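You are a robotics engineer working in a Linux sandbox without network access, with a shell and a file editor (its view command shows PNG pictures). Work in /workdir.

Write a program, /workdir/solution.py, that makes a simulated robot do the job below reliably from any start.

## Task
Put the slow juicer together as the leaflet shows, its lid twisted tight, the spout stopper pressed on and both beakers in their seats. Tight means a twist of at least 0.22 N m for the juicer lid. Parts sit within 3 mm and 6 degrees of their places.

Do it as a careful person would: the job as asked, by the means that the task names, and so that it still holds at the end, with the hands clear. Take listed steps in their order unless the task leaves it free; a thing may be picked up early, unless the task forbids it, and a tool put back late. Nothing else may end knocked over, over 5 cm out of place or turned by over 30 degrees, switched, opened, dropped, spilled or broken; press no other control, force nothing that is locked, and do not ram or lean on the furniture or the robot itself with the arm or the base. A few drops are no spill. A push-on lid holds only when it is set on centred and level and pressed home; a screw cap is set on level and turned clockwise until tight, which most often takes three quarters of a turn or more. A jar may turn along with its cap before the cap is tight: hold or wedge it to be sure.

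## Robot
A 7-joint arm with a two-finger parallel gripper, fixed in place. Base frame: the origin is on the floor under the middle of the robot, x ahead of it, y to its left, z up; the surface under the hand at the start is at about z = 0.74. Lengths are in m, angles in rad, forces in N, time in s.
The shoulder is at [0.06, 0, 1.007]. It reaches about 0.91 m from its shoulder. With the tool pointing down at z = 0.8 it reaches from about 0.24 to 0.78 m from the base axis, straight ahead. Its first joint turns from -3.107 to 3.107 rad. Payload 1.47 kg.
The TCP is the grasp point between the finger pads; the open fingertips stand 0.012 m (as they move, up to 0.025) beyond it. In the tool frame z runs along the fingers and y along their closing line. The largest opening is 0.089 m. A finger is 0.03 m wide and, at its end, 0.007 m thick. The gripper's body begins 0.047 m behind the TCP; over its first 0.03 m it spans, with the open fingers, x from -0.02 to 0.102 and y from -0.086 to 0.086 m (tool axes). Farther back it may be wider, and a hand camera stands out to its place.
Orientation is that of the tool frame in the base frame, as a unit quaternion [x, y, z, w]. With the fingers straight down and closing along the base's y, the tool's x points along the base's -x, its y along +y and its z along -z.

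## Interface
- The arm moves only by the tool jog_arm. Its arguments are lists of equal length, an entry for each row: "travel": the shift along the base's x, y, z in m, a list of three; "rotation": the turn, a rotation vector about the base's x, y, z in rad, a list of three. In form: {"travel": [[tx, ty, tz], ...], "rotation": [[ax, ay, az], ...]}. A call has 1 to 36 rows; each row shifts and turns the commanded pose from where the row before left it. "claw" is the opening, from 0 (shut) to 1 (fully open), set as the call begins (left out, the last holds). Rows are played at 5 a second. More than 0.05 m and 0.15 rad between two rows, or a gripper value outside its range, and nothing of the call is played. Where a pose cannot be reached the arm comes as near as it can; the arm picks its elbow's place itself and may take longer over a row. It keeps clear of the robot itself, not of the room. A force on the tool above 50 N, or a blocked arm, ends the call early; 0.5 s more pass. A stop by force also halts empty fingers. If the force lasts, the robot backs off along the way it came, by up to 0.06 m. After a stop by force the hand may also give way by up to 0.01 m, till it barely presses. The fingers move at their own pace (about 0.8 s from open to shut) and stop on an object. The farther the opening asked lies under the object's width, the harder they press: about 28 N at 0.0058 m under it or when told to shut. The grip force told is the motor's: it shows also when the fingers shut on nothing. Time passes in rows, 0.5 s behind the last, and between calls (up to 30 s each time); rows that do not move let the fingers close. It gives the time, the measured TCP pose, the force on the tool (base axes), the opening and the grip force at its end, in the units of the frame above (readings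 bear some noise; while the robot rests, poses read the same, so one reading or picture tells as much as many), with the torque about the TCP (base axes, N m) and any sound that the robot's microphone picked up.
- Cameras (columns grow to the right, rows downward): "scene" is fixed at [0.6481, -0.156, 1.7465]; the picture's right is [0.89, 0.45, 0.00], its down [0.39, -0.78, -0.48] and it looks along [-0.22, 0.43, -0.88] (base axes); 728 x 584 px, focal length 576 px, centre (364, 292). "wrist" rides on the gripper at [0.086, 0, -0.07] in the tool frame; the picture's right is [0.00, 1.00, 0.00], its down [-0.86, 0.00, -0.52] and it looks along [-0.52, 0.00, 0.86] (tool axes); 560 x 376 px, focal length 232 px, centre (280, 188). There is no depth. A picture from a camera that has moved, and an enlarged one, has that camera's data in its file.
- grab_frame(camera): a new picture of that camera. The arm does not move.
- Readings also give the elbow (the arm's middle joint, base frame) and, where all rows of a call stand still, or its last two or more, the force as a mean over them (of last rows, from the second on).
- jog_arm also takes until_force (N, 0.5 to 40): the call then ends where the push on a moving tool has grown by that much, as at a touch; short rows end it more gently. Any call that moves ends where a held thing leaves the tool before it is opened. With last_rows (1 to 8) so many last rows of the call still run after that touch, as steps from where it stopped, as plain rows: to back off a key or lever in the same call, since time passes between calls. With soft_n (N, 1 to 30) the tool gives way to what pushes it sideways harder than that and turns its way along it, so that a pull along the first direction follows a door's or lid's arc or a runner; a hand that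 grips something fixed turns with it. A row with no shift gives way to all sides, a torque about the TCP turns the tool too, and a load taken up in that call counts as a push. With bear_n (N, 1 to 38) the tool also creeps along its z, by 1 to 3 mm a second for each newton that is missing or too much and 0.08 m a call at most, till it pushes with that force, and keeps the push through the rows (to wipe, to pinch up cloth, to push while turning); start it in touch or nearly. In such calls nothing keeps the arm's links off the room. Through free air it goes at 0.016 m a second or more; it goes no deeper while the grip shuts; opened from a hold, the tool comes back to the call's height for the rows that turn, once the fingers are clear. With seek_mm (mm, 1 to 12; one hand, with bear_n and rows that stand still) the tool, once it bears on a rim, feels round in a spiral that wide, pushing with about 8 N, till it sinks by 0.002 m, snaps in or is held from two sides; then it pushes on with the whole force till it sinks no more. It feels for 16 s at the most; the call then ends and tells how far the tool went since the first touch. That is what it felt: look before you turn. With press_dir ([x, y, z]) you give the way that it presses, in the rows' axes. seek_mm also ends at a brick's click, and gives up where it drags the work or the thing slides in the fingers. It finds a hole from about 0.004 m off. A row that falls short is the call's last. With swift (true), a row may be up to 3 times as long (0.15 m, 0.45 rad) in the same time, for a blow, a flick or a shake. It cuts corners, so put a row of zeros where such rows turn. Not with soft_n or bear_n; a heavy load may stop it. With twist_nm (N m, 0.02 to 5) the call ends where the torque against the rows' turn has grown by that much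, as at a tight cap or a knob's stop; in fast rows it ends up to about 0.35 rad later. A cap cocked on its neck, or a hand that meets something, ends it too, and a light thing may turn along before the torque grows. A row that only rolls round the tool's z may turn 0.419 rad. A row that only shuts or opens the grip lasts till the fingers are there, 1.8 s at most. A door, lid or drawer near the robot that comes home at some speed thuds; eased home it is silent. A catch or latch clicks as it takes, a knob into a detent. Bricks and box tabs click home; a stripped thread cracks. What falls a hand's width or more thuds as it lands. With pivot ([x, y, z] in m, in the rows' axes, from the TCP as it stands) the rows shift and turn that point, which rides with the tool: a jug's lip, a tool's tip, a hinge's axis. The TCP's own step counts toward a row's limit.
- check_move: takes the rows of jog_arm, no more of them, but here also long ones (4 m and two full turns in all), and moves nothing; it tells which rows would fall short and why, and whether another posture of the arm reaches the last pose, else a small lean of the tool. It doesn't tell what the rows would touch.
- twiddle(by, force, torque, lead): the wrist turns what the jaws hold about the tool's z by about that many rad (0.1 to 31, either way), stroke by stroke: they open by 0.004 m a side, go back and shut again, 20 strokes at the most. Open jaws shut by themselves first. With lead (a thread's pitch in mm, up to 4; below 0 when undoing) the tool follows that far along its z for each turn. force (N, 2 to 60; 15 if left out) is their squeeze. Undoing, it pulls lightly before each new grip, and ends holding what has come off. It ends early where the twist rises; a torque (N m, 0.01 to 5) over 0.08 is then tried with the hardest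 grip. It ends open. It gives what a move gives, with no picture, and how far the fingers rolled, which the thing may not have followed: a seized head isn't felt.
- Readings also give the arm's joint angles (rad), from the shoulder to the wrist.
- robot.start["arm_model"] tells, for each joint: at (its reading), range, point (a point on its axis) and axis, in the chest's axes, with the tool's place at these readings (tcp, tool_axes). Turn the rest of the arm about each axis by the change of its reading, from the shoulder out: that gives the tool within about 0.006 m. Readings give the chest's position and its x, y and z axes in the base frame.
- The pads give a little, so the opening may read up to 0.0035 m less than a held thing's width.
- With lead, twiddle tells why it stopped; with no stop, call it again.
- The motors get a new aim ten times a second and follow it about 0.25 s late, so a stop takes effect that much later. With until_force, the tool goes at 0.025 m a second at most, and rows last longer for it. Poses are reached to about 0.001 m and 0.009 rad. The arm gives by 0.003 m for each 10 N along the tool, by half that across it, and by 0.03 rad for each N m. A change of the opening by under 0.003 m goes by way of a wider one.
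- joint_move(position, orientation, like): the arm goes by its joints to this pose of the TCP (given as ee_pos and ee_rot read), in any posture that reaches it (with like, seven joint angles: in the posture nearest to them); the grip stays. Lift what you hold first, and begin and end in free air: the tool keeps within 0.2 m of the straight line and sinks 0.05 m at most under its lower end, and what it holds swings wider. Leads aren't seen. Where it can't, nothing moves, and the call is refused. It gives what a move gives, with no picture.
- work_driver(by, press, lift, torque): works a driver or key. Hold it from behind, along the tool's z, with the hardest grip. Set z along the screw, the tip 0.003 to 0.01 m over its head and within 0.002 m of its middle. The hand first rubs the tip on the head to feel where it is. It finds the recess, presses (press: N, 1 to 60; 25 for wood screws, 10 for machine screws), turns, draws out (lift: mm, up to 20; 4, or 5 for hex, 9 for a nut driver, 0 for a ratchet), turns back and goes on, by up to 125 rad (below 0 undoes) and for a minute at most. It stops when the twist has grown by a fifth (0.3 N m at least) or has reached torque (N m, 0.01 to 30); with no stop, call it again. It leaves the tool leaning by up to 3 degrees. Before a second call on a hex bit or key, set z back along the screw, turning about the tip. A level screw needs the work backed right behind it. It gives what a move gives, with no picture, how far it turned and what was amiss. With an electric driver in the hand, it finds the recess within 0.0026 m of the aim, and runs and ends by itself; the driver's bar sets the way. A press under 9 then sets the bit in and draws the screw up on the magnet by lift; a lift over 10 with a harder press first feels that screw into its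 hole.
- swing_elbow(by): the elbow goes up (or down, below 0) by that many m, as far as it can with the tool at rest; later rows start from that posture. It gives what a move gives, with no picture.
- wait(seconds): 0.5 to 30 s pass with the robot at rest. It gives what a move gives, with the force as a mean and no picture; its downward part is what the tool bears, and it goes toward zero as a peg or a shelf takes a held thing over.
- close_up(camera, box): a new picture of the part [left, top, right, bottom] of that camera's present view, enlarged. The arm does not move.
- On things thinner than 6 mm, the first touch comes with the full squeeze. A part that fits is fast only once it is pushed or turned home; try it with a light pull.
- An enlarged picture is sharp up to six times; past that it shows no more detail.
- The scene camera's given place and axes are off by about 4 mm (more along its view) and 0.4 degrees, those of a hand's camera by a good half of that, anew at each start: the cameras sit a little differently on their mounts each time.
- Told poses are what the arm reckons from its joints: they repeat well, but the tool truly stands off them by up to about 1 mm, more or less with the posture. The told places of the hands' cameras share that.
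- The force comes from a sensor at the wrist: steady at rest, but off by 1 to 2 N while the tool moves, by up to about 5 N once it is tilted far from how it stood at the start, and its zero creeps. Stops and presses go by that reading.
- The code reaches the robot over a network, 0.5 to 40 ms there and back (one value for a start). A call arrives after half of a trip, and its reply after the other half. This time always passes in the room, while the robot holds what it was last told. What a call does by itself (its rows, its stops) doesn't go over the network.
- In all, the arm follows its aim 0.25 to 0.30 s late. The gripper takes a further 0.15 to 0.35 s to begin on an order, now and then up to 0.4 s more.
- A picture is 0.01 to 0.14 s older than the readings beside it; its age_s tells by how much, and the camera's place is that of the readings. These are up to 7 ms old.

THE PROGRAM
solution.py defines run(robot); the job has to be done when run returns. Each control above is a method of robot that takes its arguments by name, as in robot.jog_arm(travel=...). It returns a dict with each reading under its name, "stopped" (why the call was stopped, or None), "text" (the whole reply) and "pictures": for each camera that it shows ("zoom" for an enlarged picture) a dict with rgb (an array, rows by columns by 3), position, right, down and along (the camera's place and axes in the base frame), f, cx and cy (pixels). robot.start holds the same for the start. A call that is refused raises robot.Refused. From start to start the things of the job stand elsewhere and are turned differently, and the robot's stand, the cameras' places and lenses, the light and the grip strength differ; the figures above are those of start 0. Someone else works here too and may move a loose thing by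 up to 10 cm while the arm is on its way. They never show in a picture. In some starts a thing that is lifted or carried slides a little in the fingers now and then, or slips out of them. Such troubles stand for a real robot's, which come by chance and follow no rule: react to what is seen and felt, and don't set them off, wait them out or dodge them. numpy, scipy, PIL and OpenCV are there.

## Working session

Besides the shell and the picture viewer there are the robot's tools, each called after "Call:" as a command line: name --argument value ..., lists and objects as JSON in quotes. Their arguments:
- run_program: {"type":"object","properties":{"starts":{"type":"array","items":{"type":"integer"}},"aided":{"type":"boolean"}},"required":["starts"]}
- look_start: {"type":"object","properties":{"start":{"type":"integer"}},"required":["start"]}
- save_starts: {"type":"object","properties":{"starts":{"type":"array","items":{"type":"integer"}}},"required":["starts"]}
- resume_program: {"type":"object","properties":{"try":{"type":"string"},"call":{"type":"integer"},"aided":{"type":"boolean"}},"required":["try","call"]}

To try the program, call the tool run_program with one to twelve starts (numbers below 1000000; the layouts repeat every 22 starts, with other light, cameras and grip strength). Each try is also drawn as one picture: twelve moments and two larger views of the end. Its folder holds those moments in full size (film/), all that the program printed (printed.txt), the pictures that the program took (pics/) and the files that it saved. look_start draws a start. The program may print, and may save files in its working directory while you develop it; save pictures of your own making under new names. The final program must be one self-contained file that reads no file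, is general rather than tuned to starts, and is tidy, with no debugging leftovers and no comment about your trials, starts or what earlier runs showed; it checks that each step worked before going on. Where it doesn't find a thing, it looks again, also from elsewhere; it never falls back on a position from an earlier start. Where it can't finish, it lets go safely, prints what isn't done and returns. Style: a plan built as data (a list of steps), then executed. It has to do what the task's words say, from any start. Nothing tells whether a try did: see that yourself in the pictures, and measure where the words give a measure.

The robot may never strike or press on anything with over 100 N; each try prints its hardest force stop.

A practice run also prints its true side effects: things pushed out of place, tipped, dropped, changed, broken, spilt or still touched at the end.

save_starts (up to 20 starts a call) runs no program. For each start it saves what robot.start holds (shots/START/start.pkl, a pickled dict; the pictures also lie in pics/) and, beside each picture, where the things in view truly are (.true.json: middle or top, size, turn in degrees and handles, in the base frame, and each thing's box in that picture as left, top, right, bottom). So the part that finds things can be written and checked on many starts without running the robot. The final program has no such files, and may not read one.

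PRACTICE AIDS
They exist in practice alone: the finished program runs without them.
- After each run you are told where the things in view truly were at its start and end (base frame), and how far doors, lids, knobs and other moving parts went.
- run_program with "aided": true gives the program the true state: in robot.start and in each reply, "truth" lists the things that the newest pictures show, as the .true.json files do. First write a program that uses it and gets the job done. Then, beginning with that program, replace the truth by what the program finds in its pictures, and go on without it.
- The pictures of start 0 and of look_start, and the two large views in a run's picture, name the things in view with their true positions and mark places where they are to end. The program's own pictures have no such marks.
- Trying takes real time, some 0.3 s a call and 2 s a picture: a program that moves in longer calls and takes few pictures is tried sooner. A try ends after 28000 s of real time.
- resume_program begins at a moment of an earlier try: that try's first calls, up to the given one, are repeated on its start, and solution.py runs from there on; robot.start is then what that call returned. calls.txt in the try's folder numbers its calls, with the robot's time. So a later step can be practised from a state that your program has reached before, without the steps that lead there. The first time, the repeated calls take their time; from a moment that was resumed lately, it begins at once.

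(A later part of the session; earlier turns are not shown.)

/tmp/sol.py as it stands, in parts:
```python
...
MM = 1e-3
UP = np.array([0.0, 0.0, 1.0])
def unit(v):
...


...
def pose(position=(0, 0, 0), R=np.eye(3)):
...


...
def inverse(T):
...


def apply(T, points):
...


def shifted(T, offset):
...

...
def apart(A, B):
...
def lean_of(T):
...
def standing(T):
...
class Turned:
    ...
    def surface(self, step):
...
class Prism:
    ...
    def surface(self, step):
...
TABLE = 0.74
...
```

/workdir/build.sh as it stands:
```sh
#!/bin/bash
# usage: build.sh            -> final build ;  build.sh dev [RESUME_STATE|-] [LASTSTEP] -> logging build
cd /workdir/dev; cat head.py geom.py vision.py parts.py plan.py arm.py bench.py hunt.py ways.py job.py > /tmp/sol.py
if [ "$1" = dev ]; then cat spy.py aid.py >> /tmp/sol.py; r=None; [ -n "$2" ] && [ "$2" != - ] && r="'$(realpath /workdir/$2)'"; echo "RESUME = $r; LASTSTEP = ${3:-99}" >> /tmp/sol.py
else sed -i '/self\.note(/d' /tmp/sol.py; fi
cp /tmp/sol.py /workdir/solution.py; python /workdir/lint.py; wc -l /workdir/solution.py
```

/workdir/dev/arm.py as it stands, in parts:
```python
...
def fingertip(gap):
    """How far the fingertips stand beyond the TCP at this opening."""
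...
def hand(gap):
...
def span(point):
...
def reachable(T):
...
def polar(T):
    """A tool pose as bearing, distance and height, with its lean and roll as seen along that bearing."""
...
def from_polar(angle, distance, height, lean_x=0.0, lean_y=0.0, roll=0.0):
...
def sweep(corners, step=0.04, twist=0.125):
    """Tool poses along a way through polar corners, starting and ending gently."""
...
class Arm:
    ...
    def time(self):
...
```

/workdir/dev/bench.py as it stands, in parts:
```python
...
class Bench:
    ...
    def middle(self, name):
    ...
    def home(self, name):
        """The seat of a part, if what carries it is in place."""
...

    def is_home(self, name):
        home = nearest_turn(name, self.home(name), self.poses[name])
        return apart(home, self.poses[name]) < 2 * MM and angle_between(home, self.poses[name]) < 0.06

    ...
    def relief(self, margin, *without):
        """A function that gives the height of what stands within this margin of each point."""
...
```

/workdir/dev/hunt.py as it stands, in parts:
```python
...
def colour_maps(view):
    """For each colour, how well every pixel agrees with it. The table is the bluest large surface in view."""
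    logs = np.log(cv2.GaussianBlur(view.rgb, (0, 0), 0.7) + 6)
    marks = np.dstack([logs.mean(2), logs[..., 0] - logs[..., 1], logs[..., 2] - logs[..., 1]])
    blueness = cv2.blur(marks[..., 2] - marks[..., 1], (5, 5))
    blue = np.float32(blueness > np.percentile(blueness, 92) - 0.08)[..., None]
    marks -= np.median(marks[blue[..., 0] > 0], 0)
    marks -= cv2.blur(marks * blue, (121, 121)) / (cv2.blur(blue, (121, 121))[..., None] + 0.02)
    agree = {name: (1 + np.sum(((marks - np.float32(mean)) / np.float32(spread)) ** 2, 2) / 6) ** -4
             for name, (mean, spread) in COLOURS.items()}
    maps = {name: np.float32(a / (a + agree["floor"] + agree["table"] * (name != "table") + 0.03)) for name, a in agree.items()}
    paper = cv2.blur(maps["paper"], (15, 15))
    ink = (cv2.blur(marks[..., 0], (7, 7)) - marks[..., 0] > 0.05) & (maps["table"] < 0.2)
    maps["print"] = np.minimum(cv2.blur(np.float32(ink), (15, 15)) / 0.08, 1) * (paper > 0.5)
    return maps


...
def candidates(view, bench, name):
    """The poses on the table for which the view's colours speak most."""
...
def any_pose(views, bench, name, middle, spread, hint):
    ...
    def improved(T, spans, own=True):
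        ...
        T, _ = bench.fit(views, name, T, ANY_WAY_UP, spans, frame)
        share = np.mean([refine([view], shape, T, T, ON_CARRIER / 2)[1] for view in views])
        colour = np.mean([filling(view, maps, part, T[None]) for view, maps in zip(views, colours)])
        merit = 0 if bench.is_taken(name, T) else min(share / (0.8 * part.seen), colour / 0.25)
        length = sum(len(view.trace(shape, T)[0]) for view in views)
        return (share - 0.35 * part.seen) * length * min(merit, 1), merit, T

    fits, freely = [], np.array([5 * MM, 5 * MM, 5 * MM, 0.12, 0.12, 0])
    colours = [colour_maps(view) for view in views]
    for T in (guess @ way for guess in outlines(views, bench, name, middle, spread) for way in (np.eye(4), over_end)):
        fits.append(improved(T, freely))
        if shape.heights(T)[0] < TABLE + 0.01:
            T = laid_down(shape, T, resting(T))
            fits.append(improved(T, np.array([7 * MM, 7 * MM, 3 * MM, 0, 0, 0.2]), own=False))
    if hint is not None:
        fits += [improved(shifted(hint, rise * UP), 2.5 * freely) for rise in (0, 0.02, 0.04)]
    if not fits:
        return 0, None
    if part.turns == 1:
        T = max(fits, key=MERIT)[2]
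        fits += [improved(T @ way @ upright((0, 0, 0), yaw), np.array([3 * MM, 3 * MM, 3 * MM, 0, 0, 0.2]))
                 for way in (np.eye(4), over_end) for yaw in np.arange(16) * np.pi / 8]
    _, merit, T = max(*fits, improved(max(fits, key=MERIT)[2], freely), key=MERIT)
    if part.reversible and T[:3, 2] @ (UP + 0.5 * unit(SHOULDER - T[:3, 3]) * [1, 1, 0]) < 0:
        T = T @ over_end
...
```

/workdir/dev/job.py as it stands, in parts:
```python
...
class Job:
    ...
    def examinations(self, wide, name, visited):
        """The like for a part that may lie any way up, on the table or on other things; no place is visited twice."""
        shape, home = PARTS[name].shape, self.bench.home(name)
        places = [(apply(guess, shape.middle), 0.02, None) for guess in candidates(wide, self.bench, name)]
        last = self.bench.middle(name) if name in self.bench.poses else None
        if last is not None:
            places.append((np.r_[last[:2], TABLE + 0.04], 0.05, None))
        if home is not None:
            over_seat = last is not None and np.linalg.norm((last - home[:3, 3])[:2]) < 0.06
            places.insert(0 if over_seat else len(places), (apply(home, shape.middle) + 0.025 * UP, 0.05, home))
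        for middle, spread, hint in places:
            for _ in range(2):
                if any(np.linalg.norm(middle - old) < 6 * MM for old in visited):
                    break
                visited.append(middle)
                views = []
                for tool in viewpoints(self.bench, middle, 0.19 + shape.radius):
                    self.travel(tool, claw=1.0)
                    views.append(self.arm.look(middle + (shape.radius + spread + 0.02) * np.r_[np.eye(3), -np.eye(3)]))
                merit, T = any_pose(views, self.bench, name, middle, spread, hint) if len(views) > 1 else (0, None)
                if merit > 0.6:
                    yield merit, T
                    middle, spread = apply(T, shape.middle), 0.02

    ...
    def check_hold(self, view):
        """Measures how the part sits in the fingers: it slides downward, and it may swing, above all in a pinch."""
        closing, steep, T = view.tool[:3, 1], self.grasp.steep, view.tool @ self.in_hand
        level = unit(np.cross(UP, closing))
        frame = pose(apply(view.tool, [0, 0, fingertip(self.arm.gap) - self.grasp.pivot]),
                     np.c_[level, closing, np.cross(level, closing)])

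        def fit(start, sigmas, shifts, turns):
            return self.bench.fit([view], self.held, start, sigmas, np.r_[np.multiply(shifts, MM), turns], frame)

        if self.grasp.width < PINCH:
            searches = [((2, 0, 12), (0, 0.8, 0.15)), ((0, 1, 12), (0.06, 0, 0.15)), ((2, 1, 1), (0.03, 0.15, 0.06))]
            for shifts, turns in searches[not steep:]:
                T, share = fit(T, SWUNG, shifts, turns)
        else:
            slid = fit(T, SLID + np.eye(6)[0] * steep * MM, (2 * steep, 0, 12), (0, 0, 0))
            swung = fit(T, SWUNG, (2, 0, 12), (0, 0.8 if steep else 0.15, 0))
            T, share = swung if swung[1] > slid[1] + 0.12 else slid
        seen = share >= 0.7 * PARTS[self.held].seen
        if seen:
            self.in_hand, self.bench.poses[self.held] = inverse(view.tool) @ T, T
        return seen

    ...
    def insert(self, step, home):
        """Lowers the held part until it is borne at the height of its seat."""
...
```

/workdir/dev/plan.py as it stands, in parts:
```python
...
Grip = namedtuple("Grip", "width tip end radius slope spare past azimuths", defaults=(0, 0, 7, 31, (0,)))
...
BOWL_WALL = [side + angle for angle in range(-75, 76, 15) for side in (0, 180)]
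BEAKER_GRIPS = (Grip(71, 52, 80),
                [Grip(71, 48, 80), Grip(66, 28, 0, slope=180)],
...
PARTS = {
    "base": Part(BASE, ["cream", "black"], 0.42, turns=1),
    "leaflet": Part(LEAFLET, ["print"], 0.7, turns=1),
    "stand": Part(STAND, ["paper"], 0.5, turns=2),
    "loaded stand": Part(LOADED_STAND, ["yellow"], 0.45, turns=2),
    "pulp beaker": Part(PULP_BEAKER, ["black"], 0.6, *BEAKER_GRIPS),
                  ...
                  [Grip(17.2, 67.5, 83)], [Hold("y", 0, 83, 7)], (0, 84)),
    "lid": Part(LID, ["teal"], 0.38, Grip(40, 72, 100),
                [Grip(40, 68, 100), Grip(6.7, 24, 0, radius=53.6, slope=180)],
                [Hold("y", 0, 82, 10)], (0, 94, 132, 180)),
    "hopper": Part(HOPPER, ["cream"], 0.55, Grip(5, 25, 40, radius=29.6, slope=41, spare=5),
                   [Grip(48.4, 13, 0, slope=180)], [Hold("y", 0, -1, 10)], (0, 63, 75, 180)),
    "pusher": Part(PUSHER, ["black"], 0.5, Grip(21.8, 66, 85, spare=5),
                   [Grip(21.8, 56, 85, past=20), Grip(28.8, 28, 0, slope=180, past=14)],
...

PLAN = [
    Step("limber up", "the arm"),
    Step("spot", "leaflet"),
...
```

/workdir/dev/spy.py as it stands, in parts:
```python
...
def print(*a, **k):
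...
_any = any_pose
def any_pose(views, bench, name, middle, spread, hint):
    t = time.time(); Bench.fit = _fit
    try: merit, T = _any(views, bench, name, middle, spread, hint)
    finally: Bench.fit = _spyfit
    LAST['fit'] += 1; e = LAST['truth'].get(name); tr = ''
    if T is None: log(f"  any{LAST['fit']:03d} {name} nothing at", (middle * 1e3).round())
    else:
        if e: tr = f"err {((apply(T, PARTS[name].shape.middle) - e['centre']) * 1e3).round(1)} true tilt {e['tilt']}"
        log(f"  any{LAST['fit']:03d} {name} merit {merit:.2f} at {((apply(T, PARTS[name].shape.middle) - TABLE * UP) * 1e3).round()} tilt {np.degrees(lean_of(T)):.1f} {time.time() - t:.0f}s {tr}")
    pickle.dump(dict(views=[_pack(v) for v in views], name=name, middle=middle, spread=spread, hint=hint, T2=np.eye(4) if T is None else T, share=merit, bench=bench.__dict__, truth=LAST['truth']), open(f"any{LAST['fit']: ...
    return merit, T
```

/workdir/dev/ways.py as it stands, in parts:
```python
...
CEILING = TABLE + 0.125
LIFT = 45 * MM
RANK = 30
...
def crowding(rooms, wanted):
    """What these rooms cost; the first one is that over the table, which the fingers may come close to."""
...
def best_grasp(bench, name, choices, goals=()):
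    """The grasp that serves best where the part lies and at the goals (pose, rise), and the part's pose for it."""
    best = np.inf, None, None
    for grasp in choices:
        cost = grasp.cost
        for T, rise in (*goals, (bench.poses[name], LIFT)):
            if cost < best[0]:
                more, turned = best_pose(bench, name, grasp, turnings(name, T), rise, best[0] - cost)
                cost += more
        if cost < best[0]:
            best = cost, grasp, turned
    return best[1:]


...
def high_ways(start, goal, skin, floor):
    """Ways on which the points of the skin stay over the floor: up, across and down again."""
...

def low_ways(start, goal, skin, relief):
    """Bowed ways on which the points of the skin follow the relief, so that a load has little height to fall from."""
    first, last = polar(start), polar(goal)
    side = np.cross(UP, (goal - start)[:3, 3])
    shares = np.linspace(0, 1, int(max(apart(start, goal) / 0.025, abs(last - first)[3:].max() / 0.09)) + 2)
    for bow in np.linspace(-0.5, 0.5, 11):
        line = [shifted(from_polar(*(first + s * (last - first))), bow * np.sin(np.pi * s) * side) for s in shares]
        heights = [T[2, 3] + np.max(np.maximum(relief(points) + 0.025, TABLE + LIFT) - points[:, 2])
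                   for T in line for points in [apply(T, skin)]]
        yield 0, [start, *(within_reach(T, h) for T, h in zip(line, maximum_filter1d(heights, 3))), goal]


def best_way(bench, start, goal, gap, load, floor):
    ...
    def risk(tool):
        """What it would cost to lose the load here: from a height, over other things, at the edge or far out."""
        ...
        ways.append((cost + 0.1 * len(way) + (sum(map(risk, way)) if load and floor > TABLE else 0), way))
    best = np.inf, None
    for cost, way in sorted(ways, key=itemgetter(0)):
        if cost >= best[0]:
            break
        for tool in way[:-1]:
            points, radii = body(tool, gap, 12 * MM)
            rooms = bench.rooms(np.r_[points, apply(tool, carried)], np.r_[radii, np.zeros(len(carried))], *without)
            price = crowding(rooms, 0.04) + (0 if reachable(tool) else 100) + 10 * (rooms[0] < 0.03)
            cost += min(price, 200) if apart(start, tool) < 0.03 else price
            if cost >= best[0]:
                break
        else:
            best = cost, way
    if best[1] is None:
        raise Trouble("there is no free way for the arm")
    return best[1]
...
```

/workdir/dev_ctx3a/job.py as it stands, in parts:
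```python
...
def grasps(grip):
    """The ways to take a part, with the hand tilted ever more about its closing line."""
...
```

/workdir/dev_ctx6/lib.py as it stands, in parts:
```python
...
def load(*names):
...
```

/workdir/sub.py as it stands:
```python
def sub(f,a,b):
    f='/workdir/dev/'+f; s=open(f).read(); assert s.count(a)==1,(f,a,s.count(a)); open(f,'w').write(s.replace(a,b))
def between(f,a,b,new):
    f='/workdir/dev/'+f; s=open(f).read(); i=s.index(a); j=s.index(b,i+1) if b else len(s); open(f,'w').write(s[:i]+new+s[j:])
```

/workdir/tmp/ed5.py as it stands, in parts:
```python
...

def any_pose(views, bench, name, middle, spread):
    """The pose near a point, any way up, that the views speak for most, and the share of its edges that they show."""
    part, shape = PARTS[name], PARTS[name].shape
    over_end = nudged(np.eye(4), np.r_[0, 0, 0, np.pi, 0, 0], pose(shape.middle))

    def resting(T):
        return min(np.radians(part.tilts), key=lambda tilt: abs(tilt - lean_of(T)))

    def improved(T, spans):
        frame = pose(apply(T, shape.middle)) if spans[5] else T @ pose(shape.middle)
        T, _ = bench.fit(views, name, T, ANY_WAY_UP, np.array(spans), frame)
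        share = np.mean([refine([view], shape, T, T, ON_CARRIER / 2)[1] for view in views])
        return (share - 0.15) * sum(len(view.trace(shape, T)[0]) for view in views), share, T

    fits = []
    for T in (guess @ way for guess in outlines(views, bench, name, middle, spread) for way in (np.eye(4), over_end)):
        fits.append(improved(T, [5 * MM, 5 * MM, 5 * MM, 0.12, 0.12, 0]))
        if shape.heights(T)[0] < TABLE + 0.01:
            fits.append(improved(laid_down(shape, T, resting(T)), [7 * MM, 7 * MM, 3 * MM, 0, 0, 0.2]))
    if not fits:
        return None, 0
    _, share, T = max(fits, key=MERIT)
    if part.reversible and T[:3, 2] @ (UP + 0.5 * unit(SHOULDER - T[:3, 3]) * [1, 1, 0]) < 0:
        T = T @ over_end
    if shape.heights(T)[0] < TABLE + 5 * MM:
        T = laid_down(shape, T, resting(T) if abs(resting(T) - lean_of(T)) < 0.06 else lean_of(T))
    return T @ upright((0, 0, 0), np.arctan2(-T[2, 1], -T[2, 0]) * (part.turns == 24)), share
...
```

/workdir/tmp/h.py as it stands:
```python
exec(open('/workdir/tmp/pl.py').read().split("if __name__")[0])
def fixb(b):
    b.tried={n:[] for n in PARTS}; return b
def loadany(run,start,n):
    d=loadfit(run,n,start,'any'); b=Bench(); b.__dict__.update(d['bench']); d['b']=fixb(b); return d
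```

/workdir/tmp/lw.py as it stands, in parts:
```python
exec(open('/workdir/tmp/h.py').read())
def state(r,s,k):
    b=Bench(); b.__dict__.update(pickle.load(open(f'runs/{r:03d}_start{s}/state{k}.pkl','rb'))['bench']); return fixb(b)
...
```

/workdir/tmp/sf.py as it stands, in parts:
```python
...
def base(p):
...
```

```bash
cd /workdir; cat > tmp/ed8.py <<'E'
from sub import *
between('ways.py','def low_ways','    best = np.inf, None\n    for cost, way in sorted(ways','''def risk(bench, relief, points):
    """What it would cost to lose a load here: it tumbles from a height or off other things, then it may roll away."""
    margin, distance = bench.margin(points.mean(0)), span(points.mean(0))
    tumble = 0.1 + 6 * (points[:, 2].min() - TABLE) + min(4 * np.mean(relief(points) > TABLE + 8 * MM), 1)
    return tumble * (0.6 + 2 * max(1 - margin / 0.2, 0) + 10 * max(distance - 0.62, 0)) + 3 * (margin < 0.04)


def low_way(bench, start, goal, skin, carried, relief):
    """The way of least risk for the carried points on which the skin follows the relief; it changes lanes for that."""
    def cleared(T):
        points = apply(T, skin)
        return shifted(T, np.max(np.maximum(relief(points) + 0.025, TABLE + LIFT) - points[:, 2]) * UP)

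    first, last = polar(start), polar(goal)
    lanes, side = np.arange(-16, 17), 0.012 * unit(np.cross(UP, (goal - start)[:3, 3]))
    shares = np.linspace(0, 1, int(max(apart(start, goal) / 0.025, abs(last - first)[3:].max() / 0.09)) + 2)
    grid = [[cleared(shifted(from_polar(*(first + s * (last - first))), lane * side)) for lane in lanes] for s in shares]
    totals, sources = np.where(lanes, np.inf, 0), []
    for row in grid[1:]:
        options = totals[:, None] + 0.15 * (lanes[:, None] - lanes) ** 2
        sources.append(options.argmin(0))
        totals = options.min(0) + [risk(bench, relief, apply(T, carried)) + 5 * (not reachable(T)) for T in row]
    taken = [len(lanes) // 2]
    for source in sources[::-1]:
        taken.append(source[taken[-1]])
    line = [row[lane] for row, lane in zip(grid, taken[::-1])]
    return [start, *map(within_reach, line, maximum_filter1d([T[2, 3] for T in line], 3)), goal]


def best_way(bench, start, goal, gap, load, floor):
    """Tool poses from start to goal that keep clear of everything; load is (name, its pose in the tool) or None."""
    carried = apply(load[1], PARTS[load[0]].shape.surface(10 * MM)) if load else np.zeros((0, 3))
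    skin, without = np.r_[hand(gap).surface(12 * MM), carried], load[:1] if load else ()
    reliefs = [bench.relief(margin, *without) for margin in (0.015, 0.025, 0.04)] if load and floor > TABLE else []
    ways = []
    for cost, corners in [*high_ways(start, goal, skin, floor),
                          *((0, low_way(bench, start, goal, skin, carried, relief)) for relief in reliefs)]:
        way = sweep([polar(T) for T in corners])
        cost += sum(risk(bench, reliefs[0], apply(tool, carried)) for tool in way) if reliefs else 0
        ways.append((cost + 0.1 * len(way), way))
''')
sub('ways.py','price = crowding(rooms, 0.04) + (0','price = crowding(rooms, 0.028 if reliefs else 0.04) + (0')
sub('ways.py','LIFT = 45 * MM','LIFT = 35 * MM')
E
PYTHONPATH=. python tmp/ed8.py; ./build.sh; sed -i 's/^def state(r,s,k):/def state(r,s,k):/' tmp/lw.py; python tmp/lw.py 23_41
```

```text
1905 /workdir/solution.py
pulp beaker 0.8s 23 48 74 100 126 152 165 165 165 165 164 164 164 164 164 164 164 165 165 165 165 149 116 100
juice beaker 0.7s 25 35 35 35 35 35 66 79 105 118 118 118 149 149 176 176 176 176 176 176 176 176 149 137 112 100
sieve 0.4s 17 42 42 42 42 49 66 99 132 148 148 148 148 148 148 148 148 118
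bowl 0.5s 15 47 70 94 117 140 164 176 175 175 175 175 175 175 175 176
stopper 0.5s 21 35 35 35 35 56 56 56 35 52 87 122 139 145 158 182 195 195 195 195 195 166
gate 0.4s 18 38 38 38 35 35 35 35 63 76 103 116 128 139 162 173 173 173 161
ring 0.9s 37 38 38 43 45 52 52 52 42 35 35 35 35 35 35 35 35 35 35 35 52 87 104 104 104 104 104 104 119 150 180 195 195 195 195 195 191 196
cage 0.4s 14 51 83 115 147 179 195 195 195 195 195 195 195 195 195
basket 0.5s 18 35 35 35 53 70 104 122 132 145 175 175 184 202 211 211 211 211 211
auger 0.6s 17 47 71 95 119 143 167 191 215 227 227 226 226 226 226 226 227 227
lid 0.5s 19 38 38 51 78 105 118 118 133 164 179 179 194 227 227 243 243 243 243 243
hopper 0.8s 26 35 35 35 35 35 35 35 45 72 85 110 123 146 176 203 223 252 252 252 268 286 287 287 287 287 287
pusher 0.6s 15 52 87 122 157 191 226 261 295 313 313 313 313 313 313 313
```

View /workdir/tmp/o.png

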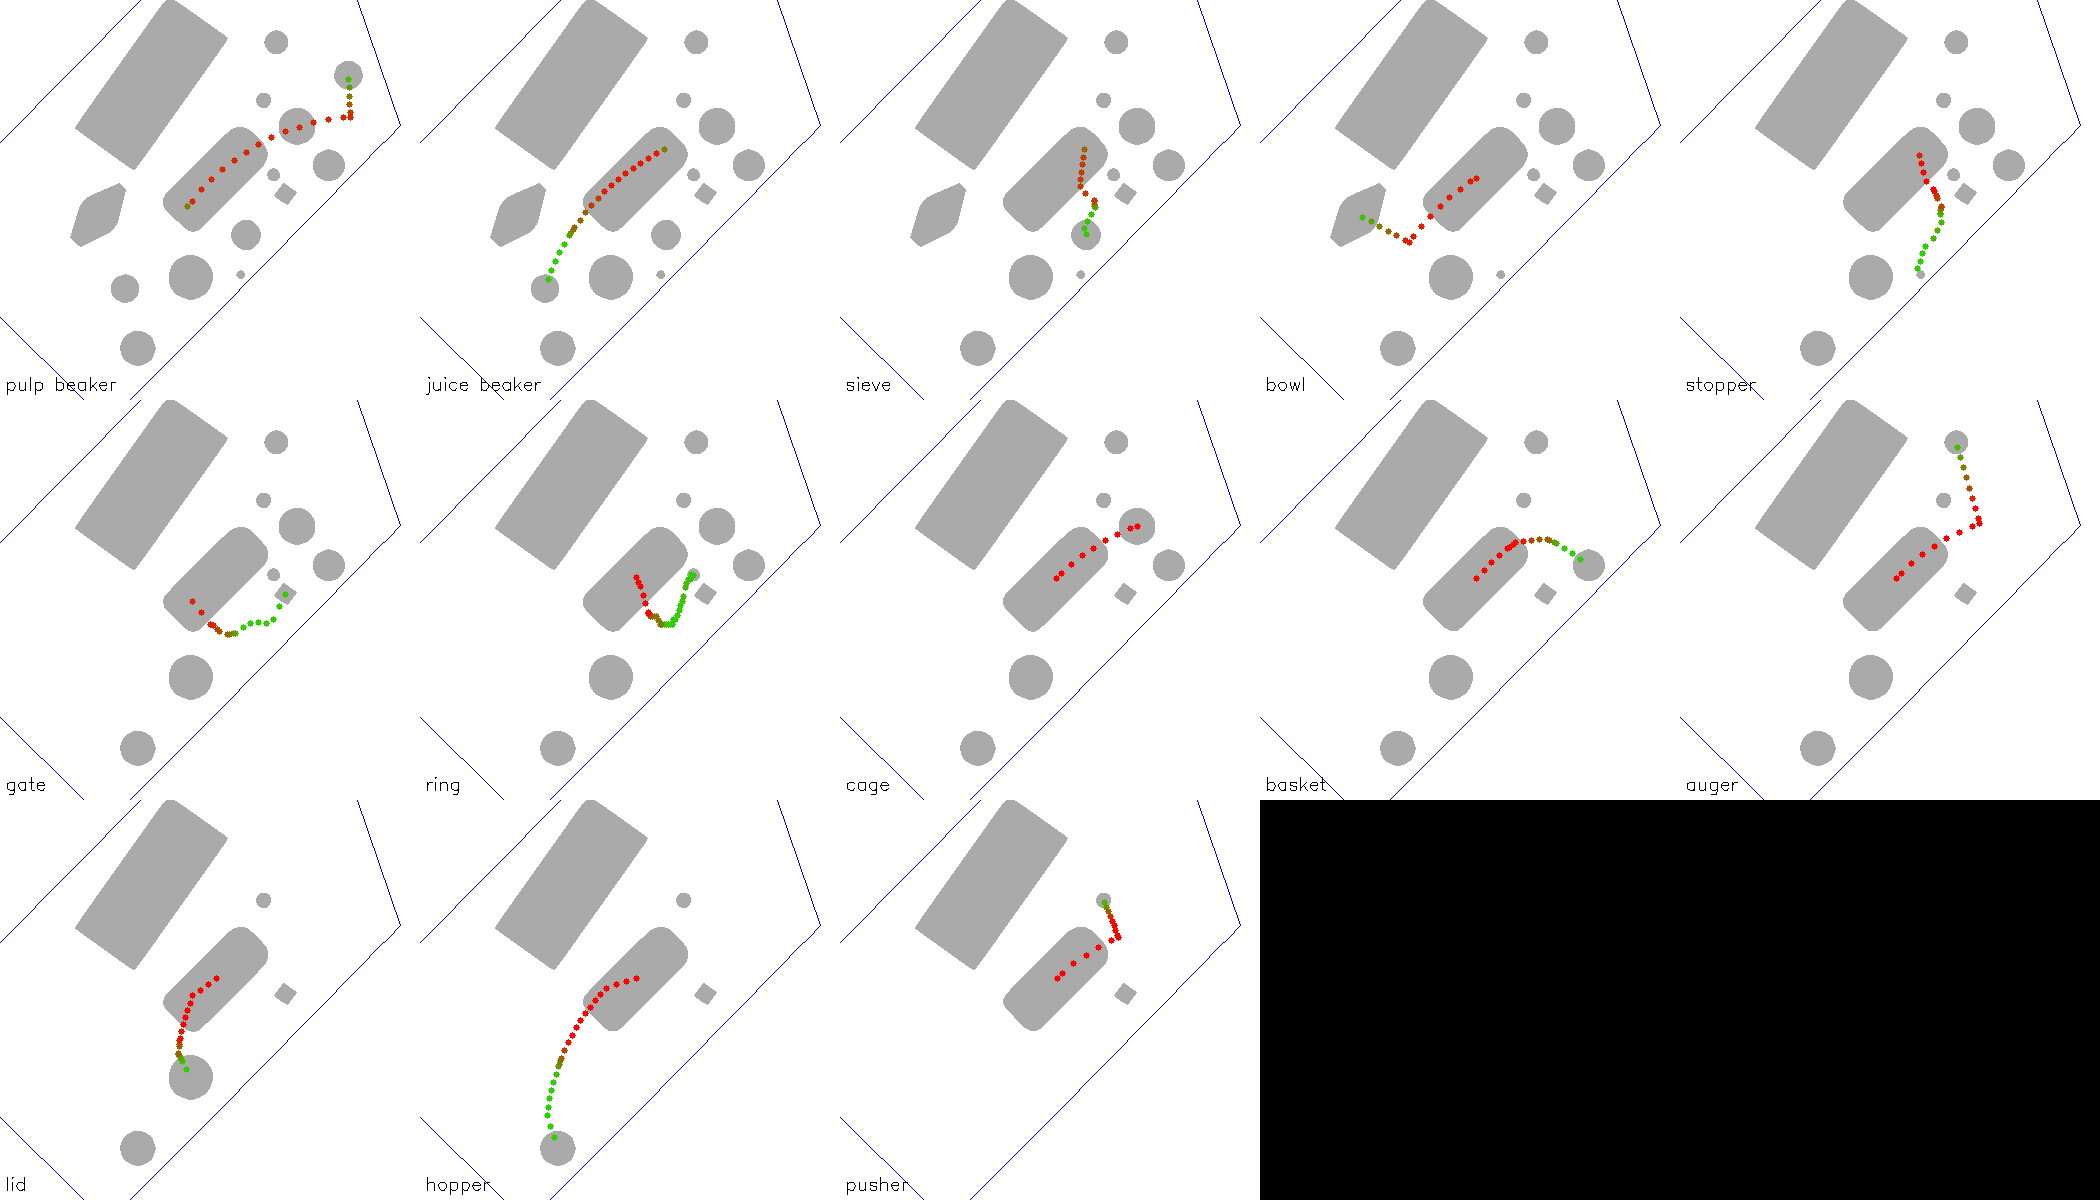

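```bash
cd /workdir; PYTHONPATH=. python - <<'E'
from sub import *
sub('ways.py',"cost += sum(risk(bench, reliefs[0], apply(tool, carried)) for tool in way) if reliefs else 0","cost += 25 * np.mean([risk(bench, reliefs[0], apply(tool, carried)) for tool in [start, *way]]) if reliefs else 0")
E
python tmp/lw.py 23_39 2>/dev/null | head -1; python tmp/lw.py 23_45; python - <<'E'
import cv2
im=cv2.imread('/workdir/tmp/o.png'); cv2.imwrite('/workdir/tmp/o.png',cv2.resize(im,None,fx=.6,fy=.6,interpolation=cv2.INTER_AREA))
E
```

```text
pulp beaker 0.7s 34 35 35 35 40 50 54 54 54 54 35 35 35 35 35 35 35 40 52 77 89 104 134 149 149 149 149 167 167 167 149 149 136 112 100
pulp beaker 0.6s 25 35 35 35 35 35 35 35 43 43 57 83 96 109 135 149 149 149 149 149 149 149 149 136 112 100
juice beaker 0.8s 32 35 35 35 35 35 35 35 35 35 35 35 35 35 43 63 63 77 104 132 146 147 148 148 166 166 166 149 149 149 136 112 100
sieve 0.4s 15 35 42 42 70 70 85 115 129 148 149 149 149 149 149 118
bowl 0.5s 17 38 51 78 105 118 118 118 148 149 149 176 176 176 176 176 176 176
stopper 0.7s 29 35 41 46 56 77 88 88 88 88 88 88 88 88 88 72 54 70 72 84 107 119 127 143 151 161 166 166 166 167
gate 0.5s 21 38 38 38 38 35 35 35 35 35 35 64 64 77 104 118 129 150 161 161 161 162
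ring 0.4s 16 35 35 35 35 60 89 89 89 107 142 177 195 195 195 195 195
cage 0.5s 22 35 35 35 35 38 54 85 116 131 131 142 164 175 175 194 195 195 195 195 195 195 195
basket 0.5s 14 53 88 123 158 193 211 211 211 211 211 211 211 211 211
auger 0.6s 27 35 35 35 35 35 35 35 35 35 45 64 73 88 117 132 132 143 164 175 189 199 217 227 227 227 227 227
lid 0.5s 21 35 35 35 38 52 78 105 118 118 118 134 164 179 194 227 243 243 243 243 243 243
hopper 0.7s 27 35 35 35 35 35 35 35 35 35 35 49 77 91 118 146 161 176 207 222 253 261 278 287 287 287 287 287
pusher 0.7s 32 35 35 35 35 35 35 35 35 35 35 35 35 35 35 49 78 92 109 143 159 159 177 211 228 242 270 298 312 312 312 312 313
```

View /workdir/tmp/o.png

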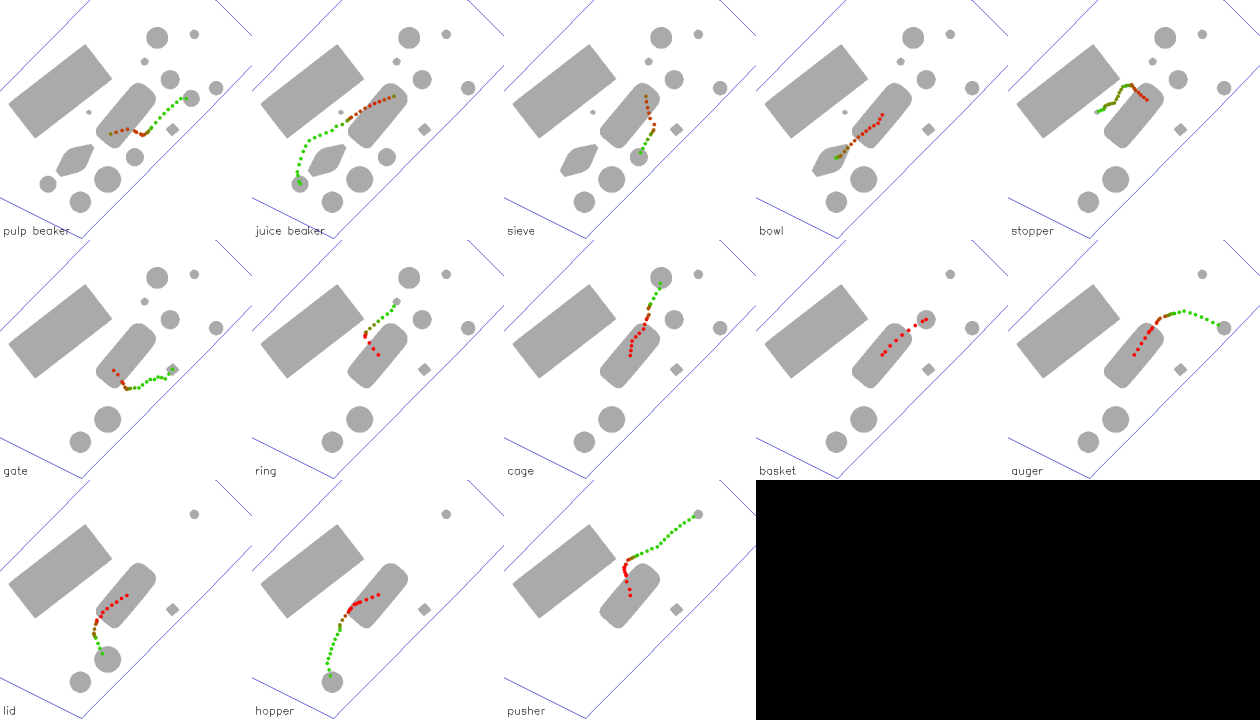

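```bash
cd /workdir; cat > tmp/ed9.py <<'E'
from sub import *
sub('plan.py','(Grip(71, 52, 80),','(Grip(71, 45, 80),')
sub('plan.py','Grip(40, 72, 100),\n                [Grip(40, 68, 100),','Grip(40, 68, 100),\n                [Grip(40, 68, 100),')
sub('plan.py','Grip(21.8, 66, 85, spare=5)','Grip(21.8, 62, 85, spare=5)')
sub('job.py','(2 * steep, 0, 12), (0, 0, 0))','(2 * steep, 0, max(12, self.grasp.depth / MM)), (0, 0, 0))')
sub('hunt.py','''    if hint is not None:
        fits += [improved(shifted(hint, rise * UP), 2.5 * freely) for rise in (0, 0.02, 0.04)]
''','''    fits += [improved(shifted(hint, rise * UP), 2.5 * freely) for hint in hints for rise in (0, 0.02, 0.04)]
''')
sub('hunt.py','def any_pose(views, bench, name, middle, spread, hint):\n    """The pose near a point, any way up, that the views speak for most, after how well they bear it out."""',
 'def any_pose(views, bench, name, middle, spread):\n    """The pose near a point, any way up, that the views speak for most, after how well they bear it out."""')
sub('hunt.py','''    colours = [colour_maps(view) for view in views]
''','''    colours = [colour_maps(view) for view in views]
    hints = [T for T in bench.hollows(name) if np.linalg.norm((T[:3, 3] - middle)[:2]) < spread + 0.01]
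''')
sub('bench.py','''    def is_home(self, name):''','''    def hollows(self, name):
        """Where a part may have dropped into something: its own seat, and the cups that stand on the table or the base."""
        cups = [self.poses[cup] for cup in CUPS if cup not in {name, *self.lost} and standing(self.poses[cup])
                and self.carriers.get(cup, "base") == "base"]
        return [T for T in (self.home(name), *cups) if T is not None]

    def is_home(self, name):''')
sub('plan.py','''
PLAN = [''','''CUPS = ("pulp beaker", "juice beaker", "sieve", "bowl", "cage", "basket", "hopper")

PLAN = [''')
sub('job.py','''        places = [(apply(guess, shape.middle), 0.02, None) for guess in candidates(wide, self.bench, name)]
        last = self.bench.middle(name) if name in self.bench.poses else None
        if last is not None:
            places.append((np.r_[last[:2], TABLE + 0.04], 0.05, None))
''','''        places = [(apply(guess, shape.middle), 0.02) for guess in candidates(wide, self.bench, name)]
        last = self.bench.middle(name) if name in self.bench.poses else None
        if last is not None:
            places.insert(1, (np.r_[last[:2], TABLE + 0.04], 0.05))
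''')
sub('job.py',"0.025 * UP, 0.05, home))\n        for middle, spread, hint in places:","0.025 * UP, 0.05))\n        for middle, spread in places:")
sub('job.py',"name, middle, spread, hint) if len","name, middle, spread) if len")
s=open('/workdir/dev/spy.py').read().replace(", spread, hint)",", spread)").replace(" hint=hint,",""); open('/workdir/dev/spy.py','w').write(s)
E
PYTHONPATH=. python tmp/ed9.py; ./build.sh; cat > tmp/t3.py <<'E'
exec(open('/workdir/tmp/h.py').read())
for n,p in PARTS.items():
    if p.grip:
        out=[]
        for g in list(grasps(p.grip)):
            s=apply(inverse(g.pose),p.shape.surface(2*MM)); out.append(hand(g.opening).distance(s).min()*1e3)
            s=s[s[:,2]<fingertip(g.width)-40*MM]; out[-1]=(round(out[-1],1), round(hand(g.width).distance(s).min()*1e3,1) if len(s) else None)
        print(n,sorted(set(out),key=lambda x:x[0])[:6])
for a in sys.argv[1:]:
    d=loadany(*map(int,a.split('_'))); b=d['b']; name=d['name']; t=time.time()
    m,T=any_pose(d['views'],b,name,d['middle'],d['spread']); e=d['truth'].get(name)
    print(a,name,f'{m:.2f}',((apply(T,PARTS[name].shape.middle)-e['centre'])*1e3).round(1),np.degrees(lean_of(T)).round(1),e['tilt'],f'{time.time()-t:.0f}s')
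E
python tmp/t3.py 23_38_51 23_38_52
```

```text
1912 /workdir/solution.py
pulp beaker [(np.float64(6.6), None), (np.float64(6.6), np.float64(24.8)), (np.float64(6.6), np.float64(21.9)), (np.float64(6.6), np.float64(23.5))]
juice beaker [(np.float64(6.6), None), (np.float64(6.6), np.float64(24.8)), (np.float64(6.6), np.float64(21.9)), (np.float64(6.6), np.float64(23.5))]
sieve [(np.float64(4.5), None), (np.float64(4.8), None), (np.float64(5.0), None), (np.float64(5.2), None), (np.float64(5.4), None), (np.float64(5.7), None)]
bowl [(np.float64(-1.6), np.float64(5.7)), (np.float64(-1.5), np.float64(6.0)), (np.float64(-1.5), np.float64(5.5)), (np.float64(-1.4), np.float64(6.2)), (np.float64(-1.4), np.float64(5.6)), (np.float64(-1.4), np.float64(5.7))]
stopper [(np.float64(6.2), None)]
gate [(np.float64(6.0), None)]
ring [(np.float64(3.6), None)]
cage [(np.float64(2.8), None), (np.float64(3.8), None), (np.float64(3.9), None), (np.float64(4.6), None)]
basket [(np.float64(3.8), None)]
auger [(np.float64(6.6), None), (np.float64(6.8), None)]
lid [(np.float64(6.8), None), (np.float64(7.0), None)]
hopper [(np.float64(2.8), None), (np.float64(2.9), None), (np.float64(3.1), None), (np.float64(3.2), None), (np.float64(3.3), None)]
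pusher [(np.float64(5.2), None)]
23_38_51 pulp beaker 1.52 [ 0.4 -0.   1. ] 5.1 5 16s
23_38_52 pulp beaker 1.64 [ 0.5 -0.2  0.6] 5.0 5 18s
```

```bash
cd /workdir; cat > tmp/t4.py <<'E'
exec(open('/workdir/tmp/h.py').read())
p=PARTS['bowl']; import collections; D=collections.defaultdict(list)
for g in grasps(p.grip):
    s=apply(inverse(g.pose),p.shape.surface(2*MM)); D[round(np.degrees(np.arccos(-g.pose[2,2])))].append(round(hand(g.opening).distance(s).min()*1e3,1))
for k,v in D.items(): print(k,min(v),max(v))
E
python tmp/t4.py; grep -h "put_aside\|set in bowl:" runs/02[13]_start*/printed.txt | sort | uniq -c; for f in runs/023_start{35,36,37,40,41,45}; do grep "^==" $f/log.txt | awk '{t=$(NF-1); if(p) printf "%d ", t-p; p=t} END{print ""}'; done
```

```text
8 29 23 36 44 34 54 38 32 165 38 37 36 36 32 141 39 
10 27 28 39 46 33 43 34 36 47 41 37 38 36 32 40 38 
9 27 24 38 35 34 52 46 35 47 40 40 38 37 34 39 41 
11 27 9 49 39 59 42 36 35 51 43 38 39 100 31 39 40 
11 27 23 38 38 62 51 36 34 59 39 40 37 35 31 40 37 
9 29 22 37 36 111 51 36 34 43 41 36 37 35 32 41 42 /workdir/tmp/t4.py:4: RuntimeWarning: invalid value encountered in arccos
  s=apply(inverse(g.pose),p.shape.surface(2*MM)); D[round(np.degrees(np.arccos(-g.pose[2,2])))].append(round(hand(g.opening).distance(s).min()*1e3,1))
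Traceback (most recent call last):
  File "/workdir/tmp/t4.py", line 4, in <module>
    s=apply(inverse(g.pose),p.shape.surface(2*MM)); D[round(np.degrees(np.arccos(-g.pose[2,2])))].append(round(hand(g.opening).distance(s).min()*1e3,1))
                                                      ~~~~~^^^^^^^^^^^^^^^^^^^^^^^^^^^^^^^^^^^^^
ValueError: cannot convert float NaN to integer
```

```bash
cd /workdir; sed -i 's/np.arccos(-g.pose\[2,2\])/np.arccos(min(1,-g.pose[2,2]))/' tmp/t4.py; python tmp/t4.py
```

```text
0 6.5 6.5
8 5.2 5.4
16 3.5 3.7
24 1.5 1.8
32 -0.4 0.2
40 -1.6 -1.0
```

```bash
cd /workdir; cp -r dev dev_ctx8; ./build.sh dev; cat dev/drop.py >> solution.py; echo "SEED=2; SHARE=(0.4,1.05); COUNT=3; ONLY=None" >> solution.py
```

```text
2005 /workdir/solution.py
```

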